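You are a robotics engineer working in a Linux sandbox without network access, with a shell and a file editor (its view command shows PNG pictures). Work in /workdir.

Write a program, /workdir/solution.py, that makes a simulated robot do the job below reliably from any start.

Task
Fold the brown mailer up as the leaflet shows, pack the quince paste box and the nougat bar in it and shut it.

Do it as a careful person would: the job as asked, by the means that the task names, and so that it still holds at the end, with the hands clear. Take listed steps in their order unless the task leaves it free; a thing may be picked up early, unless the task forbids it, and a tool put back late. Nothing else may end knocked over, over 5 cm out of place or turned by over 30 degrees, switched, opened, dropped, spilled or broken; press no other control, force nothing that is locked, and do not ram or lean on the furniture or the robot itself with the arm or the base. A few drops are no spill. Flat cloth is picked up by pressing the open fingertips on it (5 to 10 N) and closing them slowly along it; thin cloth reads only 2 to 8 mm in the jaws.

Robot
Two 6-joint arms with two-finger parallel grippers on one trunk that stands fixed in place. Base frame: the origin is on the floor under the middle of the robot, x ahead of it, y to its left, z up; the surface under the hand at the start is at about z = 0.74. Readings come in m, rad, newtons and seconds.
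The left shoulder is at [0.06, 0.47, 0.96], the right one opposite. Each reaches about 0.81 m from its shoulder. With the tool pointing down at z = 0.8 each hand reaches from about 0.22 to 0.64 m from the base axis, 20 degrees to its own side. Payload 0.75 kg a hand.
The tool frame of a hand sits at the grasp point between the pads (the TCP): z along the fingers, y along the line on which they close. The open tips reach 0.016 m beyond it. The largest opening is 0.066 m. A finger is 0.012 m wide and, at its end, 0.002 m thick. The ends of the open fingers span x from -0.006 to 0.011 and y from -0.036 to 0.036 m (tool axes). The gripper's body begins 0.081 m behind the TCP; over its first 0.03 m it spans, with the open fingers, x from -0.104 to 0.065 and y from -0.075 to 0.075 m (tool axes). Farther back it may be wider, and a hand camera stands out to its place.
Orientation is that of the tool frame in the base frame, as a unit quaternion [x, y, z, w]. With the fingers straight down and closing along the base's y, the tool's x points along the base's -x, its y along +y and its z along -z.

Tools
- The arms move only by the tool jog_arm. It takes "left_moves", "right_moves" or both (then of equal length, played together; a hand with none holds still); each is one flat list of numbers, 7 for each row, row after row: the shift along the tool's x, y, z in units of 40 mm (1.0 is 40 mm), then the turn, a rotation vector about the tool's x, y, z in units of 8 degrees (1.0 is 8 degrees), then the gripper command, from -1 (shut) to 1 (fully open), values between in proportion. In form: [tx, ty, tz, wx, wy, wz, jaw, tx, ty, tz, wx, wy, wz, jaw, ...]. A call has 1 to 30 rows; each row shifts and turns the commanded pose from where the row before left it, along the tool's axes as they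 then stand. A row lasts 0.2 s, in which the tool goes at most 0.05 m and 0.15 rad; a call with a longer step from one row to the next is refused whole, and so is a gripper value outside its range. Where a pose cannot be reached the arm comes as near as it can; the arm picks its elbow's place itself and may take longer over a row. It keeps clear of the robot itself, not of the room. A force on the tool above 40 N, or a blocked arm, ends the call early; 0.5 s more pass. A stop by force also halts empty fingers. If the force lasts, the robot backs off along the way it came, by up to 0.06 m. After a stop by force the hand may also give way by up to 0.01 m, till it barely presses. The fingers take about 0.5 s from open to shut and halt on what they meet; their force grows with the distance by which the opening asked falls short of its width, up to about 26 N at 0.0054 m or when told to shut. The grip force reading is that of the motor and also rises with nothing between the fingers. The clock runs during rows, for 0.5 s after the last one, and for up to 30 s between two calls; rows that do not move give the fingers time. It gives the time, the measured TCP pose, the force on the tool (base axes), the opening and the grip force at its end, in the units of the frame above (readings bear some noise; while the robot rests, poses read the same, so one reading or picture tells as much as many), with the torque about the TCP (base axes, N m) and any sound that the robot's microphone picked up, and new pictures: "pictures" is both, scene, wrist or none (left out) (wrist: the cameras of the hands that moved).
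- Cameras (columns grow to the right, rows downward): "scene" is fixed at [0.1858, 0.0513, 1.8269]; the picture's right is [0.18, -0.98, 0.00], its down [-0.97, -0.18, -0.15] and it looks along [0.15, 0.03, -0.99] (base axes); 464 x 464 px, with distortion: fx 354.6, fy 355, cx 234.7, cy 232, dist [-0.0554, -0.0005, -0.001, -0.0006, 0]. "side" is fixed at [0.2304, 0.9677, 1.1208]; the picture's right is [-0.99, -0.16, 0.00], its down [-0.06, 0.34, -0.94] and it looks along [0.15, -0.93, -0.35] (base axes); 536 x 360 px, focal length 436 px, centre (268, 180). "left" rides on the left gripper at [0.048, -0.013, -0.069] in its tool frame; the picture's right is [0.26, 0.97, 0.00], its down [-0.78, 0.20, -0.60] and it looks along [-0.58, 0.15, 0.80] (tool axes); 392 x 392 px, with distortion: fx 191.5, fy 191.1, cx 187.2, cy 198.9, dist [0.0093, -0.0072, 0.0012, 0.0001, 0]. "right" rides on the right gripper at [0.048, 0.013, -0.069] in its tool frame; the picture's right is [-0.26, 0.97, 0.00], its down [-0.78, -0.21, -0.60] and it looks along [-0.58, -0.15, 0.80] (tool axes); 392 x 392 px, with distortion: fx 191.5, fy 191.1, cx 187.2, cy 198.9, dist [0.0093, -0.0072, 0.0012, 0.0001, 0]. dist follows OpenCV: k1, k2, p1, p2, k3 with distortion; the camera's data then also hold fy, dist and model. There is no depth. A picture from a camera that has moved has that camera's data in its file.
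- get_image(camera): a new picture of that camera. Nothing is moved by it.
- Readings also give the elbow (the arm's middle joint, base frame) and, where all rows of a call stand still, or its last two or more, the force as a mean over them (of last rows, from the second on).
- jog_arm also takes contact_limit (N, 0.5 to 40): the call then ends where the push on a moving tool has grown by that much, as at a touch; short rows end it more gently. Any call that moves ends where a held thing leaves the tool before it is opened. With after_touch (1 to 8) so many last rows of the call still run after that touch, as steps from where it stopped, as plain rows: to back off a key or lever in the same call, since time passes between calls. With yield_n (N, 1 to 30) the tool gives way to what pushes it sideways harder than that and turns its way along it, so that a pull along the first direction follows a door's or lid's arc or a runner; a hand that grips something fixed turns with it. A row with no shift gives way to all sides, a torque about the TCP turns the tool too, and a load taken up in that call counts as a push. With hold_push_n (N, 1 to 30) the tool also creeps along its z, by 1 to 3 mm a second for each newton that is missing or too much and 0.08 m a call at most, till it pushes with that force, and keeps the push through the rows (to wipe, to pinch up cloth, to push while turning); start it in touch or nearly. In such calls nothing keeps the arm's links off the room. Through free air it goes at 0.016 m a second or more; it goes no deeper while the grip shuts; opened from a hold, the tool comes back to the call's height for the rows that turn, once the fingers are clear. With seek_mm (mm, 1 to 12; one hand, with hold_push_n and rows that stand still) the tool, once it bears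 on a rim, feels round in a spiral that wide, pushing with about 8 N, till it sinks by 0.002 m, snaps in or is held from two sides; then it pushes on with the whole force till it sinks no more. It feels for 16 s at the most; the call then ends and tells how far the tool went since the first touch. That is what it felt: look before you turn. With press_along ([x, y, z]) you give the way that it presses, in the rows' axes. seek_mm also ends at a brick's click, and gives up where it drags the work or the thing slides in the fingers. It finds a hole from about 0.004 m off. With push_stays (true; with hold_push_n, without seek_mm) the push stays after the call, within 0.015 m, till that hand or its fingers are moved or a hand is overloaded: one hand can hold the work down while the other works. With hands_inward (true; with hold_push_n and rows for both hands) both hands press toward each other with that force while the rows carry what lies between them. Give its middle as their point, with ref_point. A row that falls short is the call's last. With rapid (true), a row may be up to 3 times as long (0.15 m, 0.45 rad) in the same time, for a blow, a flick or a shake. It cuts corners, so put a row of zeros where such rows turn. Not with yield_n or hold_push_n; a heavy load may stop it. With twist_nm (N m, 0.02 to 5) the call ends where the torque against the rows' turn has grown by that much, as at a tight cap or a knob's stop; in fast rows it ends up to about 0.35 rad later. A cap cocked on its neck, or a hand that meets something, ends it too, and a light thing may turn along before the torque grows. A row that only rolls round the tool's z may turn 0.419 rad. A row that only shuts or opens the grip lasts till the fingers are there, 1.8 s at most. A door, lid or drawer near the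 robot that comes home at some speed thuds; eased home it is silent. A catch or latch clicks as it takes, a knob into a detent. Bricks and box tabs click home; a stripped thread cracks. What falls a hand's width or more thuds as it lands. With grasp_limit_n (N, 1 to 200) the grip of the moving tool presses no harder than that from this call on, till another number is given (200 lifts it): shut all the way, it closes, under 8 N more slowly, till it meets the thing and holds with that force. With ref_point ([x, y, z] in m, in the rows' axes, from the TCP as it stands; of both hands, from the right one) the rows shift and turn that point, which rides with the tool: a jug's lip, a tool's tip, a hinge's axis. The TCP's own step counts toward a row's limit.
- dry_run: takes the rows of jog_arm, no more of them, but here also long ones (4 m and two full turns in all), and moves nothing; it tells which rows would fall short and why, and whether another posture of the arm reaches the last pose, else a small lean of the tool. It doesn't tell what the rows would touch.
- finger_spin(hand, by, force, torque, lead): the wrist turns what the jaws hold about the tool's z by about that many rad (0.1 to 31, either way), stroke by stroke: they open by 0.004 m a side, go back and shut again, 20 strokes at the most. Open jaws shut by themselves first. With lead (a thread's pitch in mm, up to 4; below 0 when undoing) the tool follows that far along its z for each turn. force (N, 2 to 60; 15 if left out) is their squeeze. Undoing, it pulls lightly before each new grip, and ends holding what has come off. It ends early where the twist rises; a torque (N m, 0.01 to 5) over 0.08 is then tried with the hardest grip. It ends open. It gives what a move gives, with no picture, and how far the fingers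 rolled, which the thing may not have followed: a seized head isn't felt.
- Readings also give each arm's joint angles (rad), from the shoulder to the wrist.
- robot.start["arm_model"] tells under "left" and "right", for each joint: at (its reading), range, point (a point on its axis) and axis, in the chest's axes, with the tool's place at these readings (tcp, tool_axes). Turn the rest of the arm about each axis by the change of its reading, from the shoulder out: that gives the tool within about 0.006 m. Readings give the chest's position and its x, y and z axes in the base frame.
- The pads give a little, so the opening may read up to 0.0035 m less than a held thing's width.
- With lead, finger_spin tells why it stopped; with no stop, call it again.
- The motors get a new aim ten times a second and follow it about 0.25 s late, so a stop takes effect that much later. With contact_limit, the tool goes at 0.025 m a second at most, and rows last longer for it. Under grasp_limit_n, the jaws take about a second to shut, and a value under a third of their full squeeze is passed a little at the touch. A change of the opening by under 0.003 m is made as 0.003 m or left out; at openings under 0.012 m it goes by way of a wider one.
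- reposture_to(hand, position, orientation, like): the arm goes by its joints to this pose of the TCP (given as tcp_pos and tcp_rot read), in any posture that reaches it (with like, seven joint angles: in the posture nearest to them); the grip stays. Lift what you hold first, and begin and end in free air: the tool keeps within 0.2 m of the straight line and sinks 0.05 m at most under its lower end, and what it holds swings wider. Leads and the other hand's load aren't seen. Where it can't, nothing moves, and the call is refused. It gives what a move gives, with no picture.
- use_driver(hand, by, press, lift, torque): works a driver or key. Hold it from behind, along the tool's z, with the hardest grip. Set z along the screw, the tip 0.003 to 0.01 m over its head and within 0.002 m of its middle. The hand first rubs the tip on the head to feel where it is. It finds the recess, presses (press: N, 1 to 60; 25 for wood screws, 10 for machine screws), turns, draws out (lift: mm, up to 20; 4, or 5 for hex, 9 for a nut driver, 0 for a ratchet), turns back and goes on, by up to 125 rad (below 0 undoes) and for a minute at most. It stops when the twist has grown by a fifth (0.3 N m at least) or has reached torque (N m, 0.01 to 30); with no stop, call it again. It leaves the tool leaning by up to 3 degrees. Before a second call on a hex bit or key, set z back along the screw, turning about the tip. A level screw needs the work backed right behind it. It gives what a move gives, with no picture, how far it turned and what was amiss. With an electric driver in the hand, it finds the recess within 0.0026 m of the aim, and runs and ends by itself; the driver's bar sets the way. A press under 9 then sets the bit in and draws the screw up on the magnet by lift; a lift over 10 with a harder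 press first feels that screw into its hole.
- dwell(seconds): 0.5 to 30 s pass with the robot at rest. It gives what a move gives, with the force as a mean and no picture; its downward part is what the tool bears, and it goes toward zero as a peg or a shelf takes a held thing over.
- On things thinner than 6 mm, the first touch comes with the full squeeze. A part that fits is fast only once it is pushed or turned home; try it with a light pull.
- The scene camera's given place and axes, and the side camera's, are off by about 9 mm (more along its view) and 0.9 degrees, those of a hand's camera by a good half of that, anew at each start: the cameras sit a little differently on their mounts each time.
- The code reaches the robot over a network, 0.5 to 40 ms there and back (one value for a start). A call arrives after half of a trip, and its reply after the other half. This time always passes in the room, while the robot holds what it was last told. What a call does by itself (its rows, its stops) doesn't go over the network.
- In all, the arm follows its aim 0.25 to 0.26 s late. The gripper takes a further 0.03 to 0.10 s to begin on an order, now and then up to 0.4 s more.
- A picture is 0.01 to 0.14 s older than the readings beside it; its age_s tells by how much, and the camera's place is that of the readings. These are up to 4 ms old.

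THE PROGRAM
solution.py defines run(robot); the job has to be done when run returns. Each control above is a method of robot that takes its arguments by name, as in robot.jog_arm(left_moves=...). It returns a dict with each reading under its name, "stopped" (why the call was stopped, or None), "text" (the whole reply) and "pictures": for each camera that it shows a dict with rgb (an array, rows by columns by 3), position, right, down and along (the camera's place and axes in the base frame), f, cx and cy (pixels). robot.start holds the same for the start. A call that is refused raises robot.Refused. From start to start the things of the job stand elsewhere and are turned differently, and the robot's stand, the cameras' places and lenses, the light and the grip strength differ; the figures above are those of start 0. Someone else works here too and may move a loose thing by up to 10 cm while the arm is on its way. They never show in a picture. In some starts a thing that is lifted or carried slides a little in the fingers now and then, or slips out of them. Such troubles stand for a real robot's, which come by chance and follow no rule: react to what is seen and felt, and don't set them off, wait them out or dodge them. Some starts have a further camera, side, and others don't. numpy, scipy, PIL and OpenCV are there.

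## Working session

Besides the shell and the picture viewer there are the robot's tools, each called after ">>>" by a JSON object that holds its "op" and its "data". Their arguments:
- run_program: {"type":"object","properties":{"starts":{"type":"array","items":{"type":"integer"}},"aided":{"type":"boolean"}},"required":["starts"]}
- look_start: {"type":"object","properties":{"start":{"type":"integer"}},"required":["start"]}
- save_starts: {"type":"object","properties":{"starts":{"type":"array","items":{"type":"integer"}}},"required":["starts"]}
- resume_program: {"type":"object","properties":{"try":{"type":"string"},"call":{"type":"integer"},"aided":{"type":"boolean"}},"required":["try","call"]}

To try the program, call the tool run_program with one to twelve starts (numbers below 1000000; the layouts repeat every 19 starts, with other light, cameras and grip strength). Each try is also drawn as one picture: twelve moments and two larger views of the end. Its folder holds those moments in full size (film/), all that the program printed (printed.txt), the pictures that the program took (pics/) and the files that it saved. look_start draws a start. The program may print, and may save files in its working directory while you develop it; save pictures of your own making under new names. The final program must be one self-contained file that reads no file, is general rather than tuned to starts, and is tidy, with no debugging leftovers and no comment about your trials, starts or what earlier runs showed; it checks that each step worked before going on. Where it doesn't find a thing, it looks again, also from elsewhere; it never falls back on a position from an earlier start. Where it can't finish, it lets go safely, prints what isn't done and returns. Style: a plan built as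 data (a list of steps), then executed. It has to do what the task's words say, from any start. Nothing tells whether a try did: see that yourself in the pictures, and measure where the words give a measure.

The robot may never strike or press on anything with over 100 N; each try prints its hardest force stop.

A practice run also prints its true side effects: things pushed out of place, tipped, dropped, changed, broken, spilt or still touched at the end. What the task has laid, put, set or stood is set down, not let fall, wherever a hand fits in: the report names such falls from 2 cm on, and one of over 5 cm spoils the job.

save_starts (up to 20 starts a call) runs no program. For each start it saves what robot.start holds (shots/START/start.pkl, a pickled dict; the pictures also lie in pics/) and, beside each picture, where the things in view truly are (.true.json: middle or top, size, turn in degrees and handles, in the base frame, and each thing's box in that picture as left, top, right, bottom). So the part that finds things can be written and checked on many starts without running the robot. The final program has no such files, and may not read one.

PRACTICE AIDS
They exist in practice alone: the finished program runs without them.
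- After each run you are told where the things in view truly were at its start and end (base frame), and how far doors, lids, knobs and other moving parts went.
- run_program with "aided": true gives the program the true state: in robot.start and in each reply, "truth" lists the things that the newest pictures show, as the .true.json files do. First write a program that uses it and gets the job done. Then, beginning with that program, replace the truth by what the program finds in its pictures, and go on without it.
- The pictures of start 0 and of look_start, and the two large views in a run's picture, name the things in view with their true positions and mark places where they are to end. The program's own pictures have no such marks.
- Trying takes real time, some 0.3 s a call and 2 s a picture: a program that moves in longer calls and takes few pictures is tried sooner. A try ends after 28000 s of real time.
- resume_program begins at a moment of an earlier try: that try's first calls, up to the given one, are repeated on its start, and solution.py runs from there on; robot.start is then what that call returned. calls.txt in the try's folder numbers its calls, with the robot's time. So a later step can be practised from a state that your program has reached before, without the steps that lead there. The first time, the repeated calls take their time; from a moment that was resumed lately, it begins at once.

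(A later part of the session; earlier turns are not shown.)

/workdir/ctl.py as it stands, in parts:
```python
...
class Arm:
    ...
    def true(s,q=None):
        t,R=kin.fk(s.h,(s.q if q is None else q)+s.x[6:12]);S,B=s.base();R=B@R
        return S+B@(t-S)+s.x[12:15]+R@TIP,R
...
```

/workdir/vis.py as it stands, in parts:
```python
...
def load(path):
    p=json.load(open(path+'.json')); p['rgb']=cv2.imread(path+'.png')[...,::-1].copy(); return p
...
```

```bash
cd /workdir; ls; cat kin.py ctl.py lib.py vis.py
```

```text
S.npy
__pycache__
cal7.pkl
cal9.pkl
ctl.py
errm.py
errm2.py
errm3.py
fits.pkl
flat.py
fr.py
kin.py
lib.py
mkcal.py
mont.py
pics
refine.py
runs
shots
solution.py
start0
up.py
v
vis.py
import numpy as np
from scipy.spatial.transform import Rotation as Rot
SG={'left':1,'right':-1}
LIM=np.array([[-3.054,3.054],[-1.815,1.2217],[0.035,3.1067],[-3.054,3.054],[-1.8326,2.199],[-3.054,3.054]])
def _r(ax,a):
    c,s=np.cos(a),np.sin(a)
    return np.array({'x':[[1,0,0],[0,c,-s],[0,s,c]],'y':[[c,0,s],[0,1,0],[-s,0,c]],'z':[[c,-s,0],[s,c,0],[0,0,1]]}[ax])
def q6(q): q=list(q); return np.array(q[:2]+q[3:]) if len(q)==7 else np.array(q)
def chain(h,q):
    """joint points, axes, tcp, R"""
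    m=-SG[h]; S=np.array([0.06,0.47*SG[h],0.96])
    R1=_r('z',m*q[0]);R2=R1@_r('y',q[1]);E=S+R2@[0.05955,0,0.3]
    R3=R2@_r('y',q[2]);W=E+R3@[0,0,0.3];R4=R3@_r('z',m*q[3]);R5=R4@_r('y',q[4]);R6=R5@_r('z',m*q[5])
    pts=np.array([S,S,E,E,W,W]);ax=np.array([m*R1[:,2],R1[:,1],R1[:,1],m*R3[:,2],R4[:,1],m*R5[:,2]])
    return pts,ax,W+R6[:,2]*0.1997,R6
def fk(h,q): return chain(h,q)[2:]
def ik(h,p,R,flip=False):
    m=-SG[h]; S=np.array([0.06,0.47*SG[h],0.96]); W=np.array(p)-R[:,2]*0.1997-S
    q1=np.arctan2(W[1],W[0]);r=np.hypot(W[0],W[1]);d=np.linalg.norm(W);a=np.hypot(0.05955,0.3);b=0.3
    if d>=a+b: return None
    al=np.arccos((a*a+d*d-b*b)/(2*a*d));be=np.arccos((b*b+d*d-a*a)/(2*b*d));t=np.arctan2(r,W[2])
    q2=t-al-np.arctan2(0.05955,0.3);q3=t+be-q2
    Q=(_r('z',q1)@_r('y',q2+q3)).T@R
    s=-1 if flip else 1
    q5=s*np.arccos(np.clip(Q[2,2],-1,1));q4=np.arctan2(s*Q[1,2],s*Q[0,2]);q6_=np.arctan2(s*Q[2,1],-s*Q[2,0])
    return np.array([m*q1,q2,q3,m*q4,q5,m*q6_])
def margin(q): return -9 if q is None else min((q-LIM[:,0]).min(),(LIM[:,1]-q).min())
if __name__=='__main__':
    import pickle
    np.set_printoptions(precision=3,suppress=True,linewidth=160)
    for tag,r,c in pickle.load(open('runs/003_start0/log.pkl','rb'))[10:30:3]:
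        for h in SG:
            q=q6(r[h+'_joint angles']);p,R=fk(h,q);Rm=Rot.from_quat(r[h+'_tcp_rot']).as_matrix()
            print(h,(p-r[h+'_tcp_pos'])*1000,np.degrees(Rot.from_matrix(R.T@Rm).magnitude()),ik(h,r[h+'_tcp_pos'],Rm)-q)
import numpy as np, pickle, kin
from scipy.spatial.transform import Rotation as Rot
from lib import rx,ry,rz,lean,D
TIP=np.array([0.0035,0,0.016])
UP=np.radians([0.15,-0.2,0.1,0.2,0.35,0.25]);DN=np.radians([-0.12,-2.4,-0.9,-0.2,-0.25,-0.25])
K=np.array([185,280,240,100,120,60.])
class Arm:
    def __init__(s,h,r,x):
        s.h=h;s.x=x;s.read(r);s.qc=s.q.copy();s.qd=s.q.copy();s.dir=np.zeros(6);s.jaw=1. if s.width>0.06 else -1.;s.goal=s.true()
        s.cmd=kin.fk(h,s.q);s.push=np.zeros(3)
    def read(s,r):
        s.q=kin.ik(s.h,r[s.h+'_tcp_pos'],Rot.from_quat(r[s.h+'_tcp_rot']).as_matrix(),r[s.h+'_joint angles'][5]<0)
        if s.q is None: s.q=kin.q6(r[s.h+'_joint angles'])
        s.width=r[s.h+'_grip_width'];s.F=np.array(r[s.h+'_contact_force'])
    def base(s): return np.array([.06,.47*kin.SG[s.h],.8]),Rot.from_rotvec(s.x[15:18]).as_matrix()
    def true(s,q=None):
        t,R=kin.fk(s.h,(s.q if q is None else q)+s.x[6:12]);S,B=s.base();R=B@R
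        return S+B@(t-S)+s.x[12:15]+R@TIP,R
    def solve(s,p,R):
        S,B=s.base();q=kin.ik(s.h,S+B.T@(p-R@TIP-s.x[12:15]-S),B.T@R)
        if q is None or kin.margin(q-s.x[6:12])<0.01: raise ValueError(f'{s.h} cannot reach {p} {q}')
        return q-s.x[6:12]
    def rows(s,wps,v,w,ff=1):
        out=[];p0,R0=s.goal
        for wp in wps:
            p1,R1=wp[:2];jaw=wp[2] if len(wp)>2 and wp[2] is not None else s.jaw
            F1=wp[3] if len(wp)>3 else np.zeros(3)
            dr=Rot.from_matrix(R0.T@R1).as_rotvec()
            n=int(max(1,np.ceil(np.linalg.norm(p1-p0)/v-1e-6),np.ceil(np.linalg.norm(dr)/w-1e-6)))
            for i in range(1,n+1):
                q=s.solve(p0+(p1-p0)*i/n,R0@Rot.from_rotvec(dr*i/n).as_matrix())
                s.dir=np.clip(s.dir+(q-s.qd)/np.radians(0.1),-1,1);s.qd=q
                pts,ax,t,R=kin.chain(s.h,q);tau=np.cross(ax,t+R@TIP-pts)@(s.push+(F1-s.push)*i/n)
                out+=s.step(q+ff*((UP+DN)/2+s.dir*(UP-DN)/2)+tau/K,jaw)
            p0,R0=p1,R1;s.jaw=jaw;s.push=F1
        s.goal=(p0,R0);return out
    def step(s,qc,jaw):
        p,R=kin.fk(s.h,qc);p0,R0=s.cmd;dr=Rot.from_matrix(R0.T@R).as_rotvec();out=[]
        n=int(max(1,np.ceil(np.linalg.norm(p-p0)/0.049),np.ceil(np.linalg.norm(dr)/0.148)))
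        for i in range(n):
            out.append([float(x) for x in [*(R0.T@(p-p0)/n/0.04),*(dr/n/np.radians(8)),jaw]]);R0=R0@Rot.from_rotvec(dr/n).as_matrix()
        s.cmd=(p,R);s.qc=qc;return out
class Ctl:
    def __init__(s,robot,cal,c,M):
        s.robot=robot;s.r=robot.start;s.c,s.M=np.array(c),M;s.log=[]
        s.arm={h:Arm(h,s.r,cal[h]) for h in kin.SG};s.out=open('out.txt','w')
    def W(s,wp): return (s.c+s.M@np.array(wp[0],float)/1000,s.M@wp[1],*wp[2:3],*[s.M@np.array(f,float) for f in wp[3:]])
    def at(s,h): p,R=s.arm[h].true();return (p-s.c)@s.M*1000,s.M.T@R
    def goal(s,h): p,R=s.arm[h].goal;return (p-s.c)@s.M*1000,s.M.T@R
    def sync(s,h,p=None,R=None):
        a=s.arm[h];a.goal=s.W((p,R)) if p is not None else a.true();q=a.solve(*a.goal);a.qd=q;a.qc=q;a.cmd=kin.fk(h,q)
        s.r=s.robot.reposture_to(hand=h,position=[float(x) for x in a.cmd[0]],orientation=[float(x) for x in Rot.from_matrix(a.cmd[1]).as_quat()],like=[float(x) for x in [*q[:2],0,*q[2:]]])
        s.note('sync',[h])
    def move(s,left=None,right=None,v=30,w=0.13,pic='none',tag='',ff=1,**kw):
        rows={h:s.arm[h].rows([s.W(x) for x in wps],v/1000,w,ff) for h,wps in(('left',left),('right',right)) if wps}
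        n=max(map(len,rows.values()))
        for h in rows: rows[h]+=[[0.]*6+[s.arm[h].jaw]]*(n-len(rows[h]))
        for i in range(0,n,30):
            s.r=s.robot.jog_arm(**{h+'_moves':sum(rows[h][i:i+30],[]) for h in rows},pictures=pic if i+30>=n else 'none',**kw)
            bad=s.r['stopped'] or 'out of reach' in s.r['text']
            if bad: break
        s.note(tag,list(rows))
        if bad:
            for h in rows: a=s.arm[h];a.goal=a.true();a.qd=a.qc=a.q.copy();a.cmd=kin.fk(h,a.q)
        return s.r
    def look(s,cam='scene',tag=''):
        r=s.robot.get_image(camera=cam);s.log.append((tag or cam,r,None));s.say(' ',tag,s.angles(r));return r
    def say(s,*a): print(*a,file=s.out,flush=True)
    def note(s,tag,hands):
        for a in s.arm.values(): a.read(s.r)
        s.log.append((tag,s.r,{h:dict(a.__dict__) for h,a in s.arm.items()}))
        t=f"{s.r['clock']:.0f} {tag}"
        for h in hands:
            p=s.at(h)[0];t+=f" {h[0].upper()}{np.round(p,0).astype(int).tolist()} e{np.round(p-s.goal(h)[0],1).tolist()} F{np.round(s.arm[h].F).astype(int).tolist()}"
        if s.r['stopped']: t+=' STOP '+str(s.r['stopped'])[:100]
        ex=[l for l in s.r['text'].split('\n') if 'sound' in l or 'short' in l or 'hear' in l]
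        s.say(t,*ex,'|',s.angles(s.r))
    def angles(s,r):
        o=[];m=''
        for t in r.get('truth',[]):
            n=t['name']
            if n=='brown mailer':
                d=np.round((np.array(t['centre'])-s.c)*1000-[0,0,1]).astype(int);m=f"M{d.tolist()} y{t['yaw']+90:.0f} t{t['tilt']}"
                if abs(d).max()==0 and t['yaw']==-90 and t['tilt']==0: m='M0'
            elif 'now' in t and abs(t['now'])>0.5: o.append(''.join(w[0] for w in n.split()[2:]).upper()+f"={t['now']:.0f}")
        return m+' '+' '.join(sorted(o))
    def save(s): pickle.dump(s.log,open('log.pkl','wb'))
    def resume(s,run):
        L=pickle.load(open(f'/workdir/runs/{run}/log.pkl','rb'))
        e=[x for x in L if x[2] and x[1]['clock']<=s.r['clock']+0.051][-1]
        for h in s.arm: s.arm[h].__dict__.update(e[2][h])
        s.note('resumed after '+e[0],list(s.arm))
def fin(p,R,side,jaw=1,F=(0,0,0)): return (np.array(p,float)-R[:,1]*side*16.5*(jaw+1),R,jaw,F)
def start(robot,go,run=None):
    g=Ctl(robot,pickle.load(open('/workdir/cal7.pkl','rb')),[0.348,0.02,0.74],np.eye(3))
    if run: g.resume(run)
    try: go(g)
    finally: g.save()
import numpy as np, json, pickle
from scipy.spatial.transform import Rotation as Rot
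np.set_printoptions(precision=3,suppress=True,linewidth=160)
D=np.diag([-1.,1,-1])
def rx(a): return Rot.from_euler('x',a,degrees=True).as_matrix()
def ry(a): return Rot.from_euler('y',a,degrees=True).as_matrix()
def rz(a): return Rot.from_euler('z',a,degrees=True).as_matrix()
def lean(az,tilt,roll=0):
    """tool leaning by tilt so that the fingers point toward azimuth az; roll about the vertical first"""
    a=np.radians(az); ax=np.array([np.sin(a),-np.cos(a),0])
    return Rot.from_rotvec(ax*np.radians(tilt)).as_matrix()@rz(roll)@D
TIP=0.016
def tip(p,R): return np.array(p,float)-R[:,2]*TIP
class Rig:
    def __init__(s,robot,log=True):
        s.robot=robot; s.r=robot.start; s.log=[]; s.verbose=log
        s.cmd={h:s.meas(h) for h in('left','right')}
        s.jaw={h:(1. if s.r[h+'_grip_width']>0.06 else -1.) for h in('left','right')}
    def meas(s,h): return np.array(s.r[h+'_tcp_pos']),Rot.from_quat(s.r[h+'_tcp_rot']).as_matrix()
    def rows(s,h,wps,v,w):
        p0,R0=s.cmd[h];jaw=s.jaw[h];out=[]
        for wp in wps:
            p1=np.array(wp[0],float);R1=wp[1]; jaw=wp[2] if len(wp)>2 and wp[2] is not None else jaw
            dr=Rot.from_matrix(R0.T@R1).as_rotvec()
            n=int(max(1,np.ceil(np.linalg.norm(p1-p0)/v-1e-6),np.ceil(np.linalg.norm(dr)/w-1e-6)))
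            R=R0
            for i in range(n):
                out.append([float(x) for x in list(R.T@(p1-p0)/n/0.04)+list(dr/n/np.radians(8))+[jaw]])
                R=R@Rot.from_rotvec(dr/n).as_matrix()
            p0,R0=p1,R1
        return out,(p0,R0),jaw
    def move(s,left=None,right=None,v=0.04,w=0.13,pic='none',tag='',**kw):
        rows={}
        for h,wps in(('left',left),('right',right)):
            if wps: rows[h],s.cmd[h],s.jaw[h]=s.rows(h,wps,v,w)
        n=max(map(len,rows.values()))
        for h in rows: rows[h]+=[[0.]*6+[s.jaw[h]]]*(n-len(rows[h]))
        for i in range(0,n,30):
            s.r=s.robot.jog_arm(**{h+'_moves':sum(rows[h][i:i+30],[]) for h in rows},pictures=pic if i+30>=n else 'none',**kw)
            if s.r['stopped']: break
        s.note(tag,list(rows))
        if s.r["stopped"] or "out of reach" in s.r["text"]:
            for h in rows: s.cmd[h]=s.meas(h)
        return s.r
    def sync(s,h,p,R):
        s.r=s.robot.reposture_to(hand=h,position=[float(x) for x in p],orientation=[float(x) for x in Rot.from_matrix(R).as_quat()])
        s.cmd[h]=(np.array(p,float),R); s.note('sync',[h])
    def note(s,tag,hands):
        s.log.append((tag,s.r,{h:s.cmd[h] for h in s.cmd}))
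        if not s.verbose: return
        t=f"{s.r['clock']:.1f} {tag}"
        for h in hands:
            p,R=s.meas(h)
            t+=f" {h[0].upper()} tip{np.round((p+R[:,2]*TIP)*1000,1)} e{np.round((p-s.cmd[h][0])*1000,1)} F{s.r[h+'_contact_force']} w{s.r[h+'_grip_width']*1000:.1f}"
        if s.r['stopped']: t+=' STOP '+str(s.r['stopped'])[:100]
        ex=[l for l in s.r['text'].split('\n') if 'sound' in l or 'short' in l or 'hear' in l]
        print(t,*ex)
        if 'truth' in s.r and s.verbose>1: print('     ',s.angles())
    def angles(s):
        o=''
        for t in s.r['truth']:
            n=t['name']
            if n=='brown mailer': o=f"M{t['centre']} y{t['yaw']} t{t['tilt']} "+o
            elif 'now' in t and abs(t['now'])>0.5: o+=' '+''.join(w[0] for w in n.split()[2:]).upper()+f"={t['now']:.0f}"
        return o
    def mailer(s):
        t=[t for t in s.r['truth'] if t['name']=='brown mailer'][0]
        return np.array(t['centre'][:2]+[0.74]),rz(t['yaw']+90)
    def save(s): pickle.dump(s.log,open('log.pkl','wb'))
import numpy as np, cv2, json, pickle
from scipy.spatial.transform import Rotation as Rot
from scipy.optimize import least_squares
np.set_printoptions(precision=3,suppress=True,linewidth=160)
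def load(path):
    p=json.load(open(path+'.json')); p['rgb']=cv2.imread(path+'.png')[...,::-1].copy(); return p
def campose(p):
    R=np.array([p['right'],p['down'],p['along']],float).T
    u,_,v=np.linalg.svd(R); return np.array(p['position'],float),u@v
def proj(p,pose,X):
    q=(np.asarray(X)-pose[0])@pose[1]; z=np.maximum(q[...,2],1e-4); x=q[...,0]/z;y=q[...,1]/z
    k1,k2,p1,p2,k3=p.get('dist',[0]*5); r=np.minimum(x*x+y*y,3.0); s=1+r*(k1+r*(k2+r*k3))
    return np.stack([p['cx']+p['f']*(x*s+2*p1*x*y+p2*(r+2*x*x)),p['cy']+p.get('fy',p['f'])*(y*s+p1*(r+2*y*y)+2*p2*x*y)],-1)
def ray(p,pose,uv):
    K=np.array([[p['f'],0,p['cx']],[0,p.get('fy',p['f']),p['cy']],[0,0,1]])
    n=cv2.undistortPoints(np.asarray(uv,float).reshape(-1,1,2),K,np.array(p.get('dist',[0]*5),float)).reshape(-1,2)
    return np.c_[n,np.ones(len(n))]@pose[1].T
def onplane(p,pose,uv,z):
    d=ray(p,pose,uv); return pose[0]+d*((z-pose[0][2])/d[:,2])[:,None]
def ortho(p,pose,c,M,xr,yr,res,z=0.003):
    xs=np.arange(xr[1],xr[0],-res);ys=np.arange(yr[1],yr[0],-res)
    X=np.stack([*np.meshgrid(xs,ys,indexing='ij'),np.full((len(xs),len(ys)),z)],-1)@M.T+c
    uv=proj(p,pose,X).astype(np.float32)
    return cv2.remap(p['rgb'],uv[...,0],uv[...,1],cv2.INTER_CUBIC)
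```

View /workdir/start0/pics/000_scene.png

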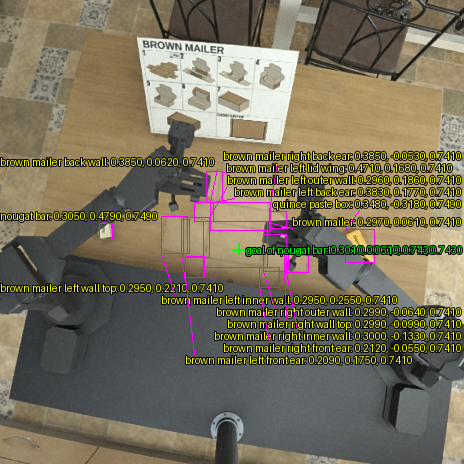

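View /workdir/start0/pics/000_side.png

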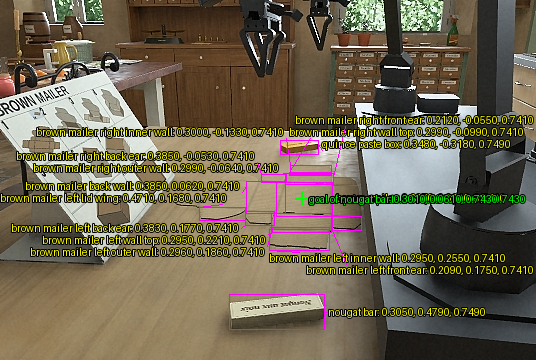

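```bash
cd /workdir; cat solution.py; cat flat.py errm3.py mkcal.py; ls runs v pics | head -120; cat shots/7/pics/000_scene.true.json | head -c 3500
```

```text
import sys; sys.path.insert(0,'/workdir')
from ctl import *
def run(robot): start(robot,go,'008_start7')
def go(g):
    A=lean(-90,35,0);x=5
    g.move(left=[([x,245,60],A,-1),([x,240,10],A),([x,232,3],A),([x,205,3],A)],v=10,tag='under')
    def arc(a,r,y0=93): return [x,y0+r*np.cos(np.radians(a)),r*np.sin(np.radians(a))]
    g.move(left=[(arc(a,r),A) for a,r in((10,110),(20,100),(30,90),(40,80))],v=8,tag='40')
    g.move(left=[(arc(a,r),A) for a,r in((20,80),(8,70),(8,55))],v=8,tag='back')
    last=40
    for top in(60,90,90,110):
        B=lambda a:lean(-90,np.interp(a,[0,60],[35,45]),0)
        g.move(left=[(arc(a,50),B(a)) for a in np.arange(max(last-30,10),top+1,5)],v=6,tag=f'push{top}')
        if top==90 and last==90: g.r=g.robot.dwell(seconds=10);g.note('held',[])
        g.move(left=[(arc(a,50),B(a)) for a in np.arange(top,max(top-50,10),-10)],v=10,tag=f'back');last=top
        g.r=g.robot.dwell(seconds=3);g.note('dwell',[])
    g.r=g.robot.dwell(seconds=30);g.note('dwell',[])
    g.look('side')
from vis import *
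from scipy.ndimage import map_coordinates, gaussian_filter
HALF=[(-119.2,10),(-119.2,90),(-117,90),(-114,115),(-101,140),(-63,140),(-59.5,136),(-59,91),(-56.5,91),(-56.5,156),(-53,156),(-51,223.5),(-40,223.5),None,(-19,223.5),(19,223.5),None,(40,223.5),(51,223.5),(53,156),(56.5,156),(56.5,91),(59,91),(59.5,136),(63,140),(101,140),(114,115),(117,90),(119.8,90),None,(123.5,92),(128,103),(137,113),(152,125),(167,134),(203,134),(221,82),(229,82),(229,76),(268,76),(277,73),(282.5,68),(285,60),(285,0)]
SLOTS=[[(x0,83),(x0,87),(x1,87),(x1,83),(x0,83)][::-1] for x0,x1 in((-41,-18),(18,41))]
def segs():
    S=[]
    for line in [HALF]+SLOTS:
        for a,b in zip(line,line[1:]):
            if a and b: S.append((a,b))
    return np.array(S,float)
def samples(S,step=4.):
    X=[];N=[];I=[]
    for i,(a,b) in enumerate(S):
        L=np.linalg.norm(b-a)
        if L<5: continue
        t=(b-a)/L;n=np.array([-t[1],t[0]]);k=max(1,int((L-2)/step))
        for u in (np.arange(k)+.5)/k:
            for sg in(1,-1):
                q=a+t*(1+u*(L-2));X.append([q[0],q[1]*sg,3]);N.append([n[0],n[1]*sg,0]);I.append((i,u))
    return np.array(X)/1000,np.array(N,float),np.array(I)
def feat(p):
    rgb=p['rgb'].astype(np.float32)
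    L=np.log(rgb@np.array([0.1,0.3,0.6],np.float32)+8)
    s=cv2.GaussianBlur(rgb,(0,0),1.0)
    warm=((s[...,0]-s[...,2])/(s[...,0]+10)>0.14)&(s[...,0]>45)
    return cv2.GaussianBlur(L,(0,0),0.6),cv2.erode(warm.astype(np.uint8),np.ones((3,3),np.uint8))
def search(p,F,pose,X,N,rng):
    L,ok=F
    uv=proj(p,pose,X);T=np.cross(N,[0,0,1.]);t=proj(p,pose,X+T*1e-3)-uv;t/=np.linalg.norm(t,axis=1)[:,None]+1e-9
    n=np.c_[-t[:,1],t[:,0]];n*=np.sign(((proj(p,pose,X+N*1e-3)-uv)*n).sum(1))[:,None]
    s=np.arange(-rng-1,rng+1.01,0.5)
    pr=0
    for o in(-1,0,1):
        P=uv[:,None]+n[:,None]*s[None,:,None]+t[:,None]*o
        pr=pr+map_coordinates(L,[P[...,1],P[...,0]],order=1,mode='nearest')/3
    g=pr[:,:-2]-pr[:,2:];s=s[1:-1]
    k=np.argmax((np.minimum(g,0.12)+0.05*g)[:,1:-1]*np.exp(-0.5*(s[1:-1]/rng)**2),1)+1;i=np.arange(len(k))
    for _ in range(2): k=np.clip(k+(g[i,k+1]>g[i,k])-(g[i,k-1]>g[i,k]).astype(int),1,len(s)-2)
    a,b,c=g[i,k-1],g[i,k],g[i,k+1];d=s[k]+0.5*np.clip(0.5*(a-c)/np.minimum(a-2*b+c,-1e-6),-1,1)
    q=uv+n*d[:,None];H,W=L.shape
    ins=(q[:,0]>3)&(q[:,0]<W-4)&(q[:,1]>3)&(q[:,1]<H-4)&(((X-pose[0])@pose[1])[:,2]>0.03)
    qi=np.clip(np.round(q-n*2.5).astype(int),0,W-1);qo=np.clip(np.round(q+n*5).astype(int),0,W-1)
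    vis=ins&(ok[qi[:,1],qi[:,0]]>0)&(ok[qo[:,1],qo[:,0]]>0)
    return q,n,vis&(b>0.02),vis
def ap(pose,x): return pose[0]+x[:3],Rot.from_rotvec(x[3:]).as_matrix()@pose[1]
def coarse(p,F,pose,c,M,X,N):
    res=0.002;pad=0.06
    best=(-1,)
    xr=(-0.125-pad,0.29+pad);yr=(-0.23-pad,0.23+pad)
    o=lambda im:ortho({**p,'rgb':im},pose,c,M,xr,yr,res)
    L=cv2.GaussianBlur(o(F[0]),(0,0),1.2);ok=cv2.erode((o(F[1].astype(np.float32))>0.9).astype(np.uint8),np.ones((5,5),np.uint8))
    gx=np.clip(cv2.Sobel(L,cv2.CV_32F,0,1)/8,-.025,.025)*ok;gy=np.clip(cv2.Sobel(L,cv2.CV_32F,1,0)/8,-.025,.025)*ok
    G=np.dstack([gx,gy]).astype(np.float32);m=20
    for a in np.radians(np.arange(-9,9.1,1.5)):
      for sc in(0.88,0.92,0.96,1,1.04,1.08,1.12):
        R=Rot.from_rotvec([0,0,a]).as_matrix();Y=X@R.T*sc;Nn=N@R.T
        T=np.zeros((G.shape[0]-2*m,G.shape[1]-2*m,2),np.float32)
        i=np.round((xr[1]-Y[:,0])/res).astype(int)-m;j=np.round((yr[1]-Y[:,1])/res).astype(int)-m
        k=(i>=0)&(i<T.shape[0])&(j>=0)&(j<T.shape[1]);T[i[k],j[k]]=Nn[k,:2]
        r=cv2.matchTemplate(G,T,cv2.TM_CCORR);u=np.unravel_index(r.argmax(),r.shape)
        if r.max()>best[0]: best=(r.max(),Y-np.array([u[0]-m,u[1]-m,0])*res)
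    Y=best[1].copy();Y[:,2]=0.003;uv=proj(p,pose,Y@M.T+c);W=X@M.T+c
    k=(uv>0).all(1)&(uv<p['rgb'].shape[0]).all(1)
    return ap(pose,least_squares(lambda x:(proj(p,ap(pose,x),W[k])-uv[k]).ravel(),np.zeros(6)).x)
def fit(p,c,M,S=None,pose=None,F=None):
    X,N,I=samples(segs() if S is None else S);F=F or feat(p)
    if pose is None: pose=coarse(p,F,campose(p),c,M,X,N);R=(10,7,5,4,3,2,2)
    else: R=(3,2)
    W=X@M.T+c;Nw=N@M.T
    for rng in R:
        q,n,k,vis=search(p,F,pose,W,Nw,rng)
        if k.sum()<20: return None
        r=least_squares(lambda x:np.r_[((proj(p,ap(pose,x),W[k])-q[k])*n[k]).sum(1),x[:3]*30,x[3:]*5],np.zeros(6),loss='cauchy',f_scale=rng/4)
        pose=ap(pose,r.x)
    e=r.fun[:-6]
    return dict(pose=pose,q=q[k],n=n[k],X=X[k],N=N[k],I=I[k],e=e,good=(abs(e)<0.8).sum(),vis=vis.sum(),J=r.jac)
def draw(p,f,c,M,s=2):
    im=cv2.resize(p['rgb'][...,::-1],None,fx=s,fy=s,interpolation=cv2.INTER_CUBIC)
    X,N,I=samples(segs())
    for u in proj(p,f['pose'],X@M.T+c):
        if abs(u).max()<2000: cv2.circle(im,tuple(np.round((u+.5)*s-.5).astype(int).tolist()),1,(0,0,255),-1)
    return im
if __name__=='__main__':
    import sys
    out={};ims=[]
    for run in sys.argv[1:]:
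        L=pickle.load(open(f'runs/{run}/log.pkl','rb'));out[run]=[]
        for tag,r,cm in L:
            if tag!='cal': continue
            t=[t for t in r['truth'] if t['name']=='brown mailer']
            if t: c=np.array(t[0]['centre'][:2]+[0.74]);M=Rot.from_euler('z',t[0]['yaw']+90,degrees=True).as_matrix()
            h=list(r['pictures'])[0];p=r['pictures'][h];f=fit(p,c,M)
            if f is None: print('fail');continue
            p0=campose(p);dR=f['pose'][1]@p0[1].T;tcp=f['pose'][0]+dR@(np.array(r[h+'_tcp_pos'])-p0[0])
            print(h[0],f['good'],f['vis'],np.median(abs(f['e'])).round(2),((tcp-r[h+'_tcp_pos'])*1000).round(1),np.degrees(Rot.from_matrix(dR).as_rotvec()).round(1))
            out[run].append((h,r,cm,f,c,M));ims.append(draw(p,f,c,M,1))
    pickle.dump(out,open('fits.pkl','wb'))
    cv2.imwrite('v/a.png',np.vstack([np.hstack(ims[i:i+12:3]) for i in(0,12,24)]))
exec(open('errm.py').read().split('for run in out:')[0])
S=np.load('S.npy')
def model(d,x):
    g=d['g'].sum(0)
    dq=x[6:12]+x[12:18]*g/np.array([1,1,.4,.05,.05,1])+x[18:24]*(d['q']-[.9,.6,1.5,0,1.2,.6])+x[24:30]*np.tanh(d['e']/0.002)
    t,R=kin.fk(d['h'],d['q']+dq)
    B=Rot.from_rotvec(x[33:36]).as_matrix();S0=np.array([.06,.47*kin.SG[d['h']],.8]);t=S0+B@(t-S0)+x[30:33];R=B@R
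    return t+R@(d['cam'][0]+x[:3]),R@Rot.from_rotvec(x[3:6]).as_matrix()@d['cam'][1]
for run in out:
  for h in kin.SG:
    its=[it for it in out[run] if it[0]==h and it[3]['good']>0.7*it[3]['vis']]
    Ds=[prep(it) for it in its]
    for d in Ds:
        a=d['f']['pose'];J=d['f']['J'][:-6];Hh=J.T@J/len(J)*20;d['L']=np.linalg.cholesky(Hh+1e-6*np.eye(6)).T
    for name,on in(('off',[]),('grav',[2]),('gain',[2,3]),('dir',[2,4]),('base',[2,5]),('all',[2,3,4,5])):
        sig=np.r_[[.004]*3,[.01]*3,[.03]*6,[.01]*18,[.004]*3,[.01]*3]*np.repeat([1,1]+[1 if i in on else 1e-4 for i in(2,3,4,5)],6)
        def res(z):
            x=z*sig;o=[z*0.5]
            for d in Ds:
                a=model(d,x);b=d['f']['pose'];o.append(d['L']@np.r_[a[0]-b[0],Rot.from_matrix(a[1]@b[1].T).as_rotvec()])
            return np.concatenate(o)
        r=least_squares(res,np.zeros(36));x=r.x*sig
        E=[]
        for d in Ds:
            a=model(d,x);b=d['f']['pose'];t=kin.fk(h,d['q'])[0];dR=b[1]@a[1].T
            E.append(np.r_[(b[0]+dR@(t-a[0])-t)*1000,np.degrees(Rot.from_matrix(dR).as_rotvec())])
        print(run,h,len(Ds),name,round(r.cost,1),'rms',np.sqrt(np.mean(np.square(E),0)))
    print('  cam',x[:3]*1000,np.degrees(x[3:6]),'base',x[30:33]*1000,np.degrees(x[33:]));print('  ',*np.degrees(x[6:30]).reshape(4,6))
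exec(open('errm3.py').read().split('for run in out:\n  for h')[0])
cal={}
for run in out:
  for h in kin.SG:
    Ds=[prep(it) for it in out[run] if it[0]==h and it[3]['good']>0.7*it[3]['vis']]
    for d in Ds:
        J=d['f']['J'][:-6];d['L']=np.linalg.cholesky(J.T@J/len(J)*20+1e-6*np.eye(6)).T
    sig=np.r_[[.004]*3,[.01]*3,[.03]*6,[.01]*18,[.006]*3,[.01]*3]*np.repeat([1,1,1e-4,1e-4,1e-4,1],6)
    def res(z):
        x=z*sig;o=[z*0.5]
        for d in Ds:
            a=model(d,x);b=d['f']['pose'];o.append(d['L']@np.r_[a[0]-b[0],Rot.from_matrix(a[1]@b[1].T).as_rotvec()])
        return np.concatenate(o)
    x=least_squares(res,np.zeros(36)).x*sig
    cal[h]=np.r_[x[:12],x[30:]];print(run,h,cal[h][:3]*1000,np.degrees(cal[h][3:12]),cal[h][12:15]*1000,np.degrees(cal[h][15:]),Ds[0]['cam'])
  pickle.dump(cal,open(f'cal{run[-1]}.pkl','wb'))
pics:

runs:
002_start0
003_start0
004_start7
005_start7
005_start9
006_start7
007_start7
008_start7
009_start7

v:
a.png
b.png
c.png
d.png
{"time_s": 0.0, "things": [{"name": "brown mailer", "centre": [0.348, 0.02, 0.741], "size": [0.186, 0.113, 0.003], "yaw": -90.0, "tilt": 0, "foot_top_z": [0.74, 0.743], "box": [207, 243, 270, 286]}, {"name": "quince paste box", "centre": [0.379, -0.353, 0.749], "size": [0.11, 0.046, 0.019], "yaw": -91.0, "tilt": 0, "foot_top_z": [0.74, 0.759], "box": [343, 235, 382, 253]}, {"name": "brown mailer inside", "top": [0.352, 0.02, 0.743], "size": [0.142, 0.086], "yaw": -90.0}, {"name": "nougat bar", "centre": [0.384, 0.422, 0.749], "size": [0.125, 0.034, 0.018], "yaw": 41.0, "tilt": 0, "foot_top_z": [0.74, 0.758], "box": [103, 259, 123, 281]}, {"name": "brown mailer left inner wall", "centre": [0.348, 0.214, 0.741], "handles": [[0.348, 0.237, 0.741]], "moves": "turns", "axis": [1.0, 0.0, 0.0], "pivot": [0.348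, 0.183, 0.741], "now": 0.0, "shut_open": [90.0, 0.0], "box": [163, 251, 186, 287]}, {"name": "brown mailer left wall top", "centre": [0.348, 0.18, 0.741], "moves": "turns", "axis": [1.0, 0.0, 0.0], "pivot": [0.348, 0.176, 0.741], "now": 0.0, "shut_open": [90.0, 0.0], "box": [184, 250, 189, 287]}, {"name": "brown mailer left back ear", "centre": [0.435, 0.135, 0.741], "handles": [[0.431, 0.154, 0.741]], "moves": "turns", "axis": [1.0, 0.0, 0.0], "pivot": [0.437, 0.11, 0.741], "now": 0.0, "shut_open": [90.0, 0.0], "box": [190, 228, 208, 248]}, {"name": "brown mailer left outer wall", "centre": [0.348, 0.145, 0.741], "moves": "turns", "axis": [1.0, 0.0, 0.0], "pivot": [0.348, 0.113, 0.741], "now": -0.0, "shut_open": [90.0, 0.0], "box": [186, 247, 210, 288]}, {"name": "brown mailer left lid wing", "centre": [0.523, 0.125, 0.741], "handles": [[0.534, 0.148, 0.741]], "moves": "turns", "axis": [1.0, 0.0, 0.0], "pivot": [0.521, 0.102, 0.741], "now": 0.0, "shut_open": [90.0, 0.0], "box": [191, 194, 210, 226]}, {"name": "brown mailer left front ear", "centre": [0.261, 0.135, 0.741], "handles": [[0.265, 0.154, 0.741]], "moves": "turns", "axis": [1.0, 0.0, 0.0], "pivot": [0.259, 0.11, 0.741], "now": -0.0, "shut_open": [90.0, 0.0], "box": [194, 287, 212, 306]}, {"name": "brown mailer back wall", "centre": [0.436, 0.02, 0.741], "moves": "turns", "axis": [0.0, -1.0, 0.0], "pivot": [0.405, 0.02, 0.741], "now": -0.0, "shut_open": [90.0, 0.0], "box": [207, 223, 269, 247]}, {"name": "brown mailer right front ear", "centre": [0.261, -0.095, 0.741], "handles": [[0.265, -0.114, 0.741]], "moves": "turns", "axis": [-1.0, 0.0, 0.0], "pivot": [0.259, -0.07, 0.741], "now": -0.0, "shut_open": [90.0, 0.0], "box": [272, 281, 290, 302]}, {"name": "brown mailer right outer wall", "centre": [0.348, -0.105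, 0.741], "moves": "turns", "axis": [-1.0, 0.0, 0.0], "pivot": [0.348, -0.073, 0.741], "now": -0.0, "shut_open": [90.0, 0.0], "box": [270, 241, 287, 282]}, {"name": "brown mailer lid", "centre": [0.522, 0.02, 0.741], "moves": "turns", "axis": [0.0, -1.0, 0.0], "pivot": [0.468, 0.02, 0.741], "now": -0.0, "shut_open": [90.0, 0.0], "box": [207, 189, 264, 227]}, {"name": "brown mailer right wall top", "centre": [0.348, -0.14, 0.741], "moves": "turns", "axis": [-1.0, 0.0, 0.0], "pivot": [0.348, -0.136, 0.741], "now": 0.0, "shut_open": [90.0, 0.0]}, {"name": "brown mailer front wall", "centre": [0.26, 0.02, 0.741], "moves": "turns", "axis": [0.0, 1.0, 0.0], "pivot": [0.292, 0.02, 0.741], "now": 0.0, "shut_open": [90.0, 0.0], "box": [211, 282, 274, 307]}]}
```

```bash
cd /workdir; python - <<'E'
import pickle,numpy as np,cv2
for run in ['004_start7','005_start7','005_start9']:
    L=pickle.load(open(f'runs/{run}/log.pkl','rb'))
    print(run,[(i,t,list(r.get('pictures',{}))) for i,(t,r,c) in enumerate(L) if r.get('pictures')][:40])
E
ls runs/005_start7 runs/005_start7/pics runs/003_start0/pics | head -120; cat runs/009_start7/calls.txt | head -30; python - <<'E'
import json
d=json.load(open('/workdir/shots/7/pics/000_scene.true.json'))
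for t in d['things'][15:]: print(t)
E
```

```text
runs/003_start0/pics:
000_left.json
000_left.png
000_right.json
000_right.png
000_scene.json
000_scene.png
000_side.json
000_side.png
005_side.json
005_side.png
007_side.json
007_side.png
010_side.json
010_side.png
012_side.json
012_side.png
015_left.json
015_left.png
016_left.json
016_left.png
017_left.json
017_left.png
018_left.json
018_left.png
020_left.json
020_left.png
021_left.json
021_left.png
023_left.json
023_left.png
024_left.json
024_left.png
026_left.json
026_left.png
028_right.json
028_right.png
030_right.json
030_right.png
031_right.json
031_right.png
032_right.json
032_right.png
033_right.json
033_right.png
035_right.json
035_right.png
037_right.json
037_right.png
038_right.json
038_right.png
039_right.json
039_right.png

runs/005_start7:
calls.txt
film
film.png
log.pkl
pics
printed.txt
solution.py

runs/005_start7/pics:
000_left.json
000_left.png
000_right.json
000_right.png
000_scene.json
000_scene.png
000_side.json
000_side.png
003_scene.json
003_scene.png
004_left.json
004_left.png
005_left.json
005_left.png
007_left.json
007_left.png
008_left.json
008_left.png
010_left.json
010_left.png
011_left.json
011_left.png
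013_left.json
013_left.png
014_left.json
014_left.png
015_left.json
015_left.png
017_left.json
017_left.png
018_left.json
018_left.png
019_left.json
019_left.png
021_left.json
021_left.png
022_left.json
022_left.png
024_left.json
024_left.png
025_left.json
025_left.png
027_left.json
027_left.png
028_left.json
028_left.png
030_left.json
030_left.png
031_left.json
031_left.png
032_left.json
032_left.png
034_left.json
034_left.png
037_right.json
037_right.png
1 1.8 s reposture_to
2 2.8 s reposture_to
3 4.8 s jog_arm
4 6.1 s jog_arm
5 8.3 s jog_arm
6 9.8 s jog_arm
7 11.2 s jog_arm
8 12.1 s jog_arm
9 13.1 s jog_arm
10 14.2 s jog_arm
11 15.6 s jog_arm
12 16.5 s jog_arm
13 17.8 s jog_arm
14 20.0 s jog_arm
15 22.1 s jog_arm
16 23.7 s jog_arm
17 25.0 s jog_arm
18 26.0 s jog_arm
19 26.9 s jog_arm
20 28.1 s jog_arm
21 29.4 s jog_arm
22 30.4 s jog_arm
23 31.7 s jog_arm
24 33.9 s jog_arm
25 36.8 s jog_arm
26 38.4 s jog_arm
27 39.8 s jog_arm
28 40.8 s jog_arm
29 41.8 s jog_arm
30 42.9 s jog_arm
{'name': 'brown mailer front wall', 'centre': [0.26, 0.02, 0.741], 'moves': 'turns', 'axis': [0.0, 1.0, 0.0], 'pivot': [0.292, 0.02, 0.741], 'now': 0.0, 'shut_open': [90.0, 0.0], 'box': [211, 282, 274, 307]}Traceback (most recent call last):
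  File "<stdin>", line 3, in <module>
FileNotFoundError: [Errno 2] No such file or directory: 'runs/004_start7/log.pkl'
```

```bash
cd /workdir; python - <<'E'
import pickle,numpy as np,cv2
L=pickle.load(open(f'runs/005_start7/log.pkl','rb'))
ims=[]
for i,(t,r,c) in enumerate(L):
    for k,p in r.get('pictures',{}).items():
        if k in('left','right'):
            im=cv2.resize(p['rgb'][...,::-1],(196,196),interpolation=cv2.INTER_AREA).copy();cv2.putText(im,f'{i}{k[0]}',(3,15),0,.5,(0,255,0));ims.append(im)
ims=ims[:48]
while len(ims)%8: ims.append(ims[0]*0)
cv2.imwrite('v/a.png',np.vstack([np.hstack(ims[i:i+8]) for i in range(0,len(ims),8)]))
E
cat runs/005_start7/solution.py
```

```text
import sys; sys.path.insert(0,'/workdir')
from lib import *
import kin
def run(robot):
    g=Rig(robot)
    c,M=g.mailer()
    g.sync('right',[0.33,-0.35,1.0],D)
    g.sync('left',[0.33,0.35,1.0],D)
    g.log.append(('scene',robot.get_image(camera='scene'),None))
    rng=np.random.default_rng(1)
    for h,sg in(('left',1),('right',-1)):
        n=0
        while n<22:
            R=lean(rng.uniform(-180,180),rng.uniform(0,35),sg*rng.uniform(-110,70))
            p=c+M@np.array([rng.uniform(-0.03,0.15),sg*rng.uniform(0,0.2),rng.uniform(0.04,0.14)])
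            q=kin.ik(h,tip(p,R),R)
            if kin.margin(q)<0.15 or q[4]<0.4 or R[0,2]>0.25: continue
            n+=1
            g.move(**{h:[(g.cmd[h][0]*[1,1,0]+[0,0,0.86],g.cmd[h][1]),(tip(p,R)*[1,1,0]+[0,0,0.86],R),(tip(p,R),R,1),(tip(p,R),R,1)]},pic='wrist',tag='cal')
            if 'short' in g.r['text']: g.cmd[h]=g.meas(h)
        g.move(**{h:[(g.cmd[h][0]+[0,0,0.1],g.cmd[h][1]),([0.33,0.35*sg,1.0],D)]})
    g.save()
    print('\n'*3)
```

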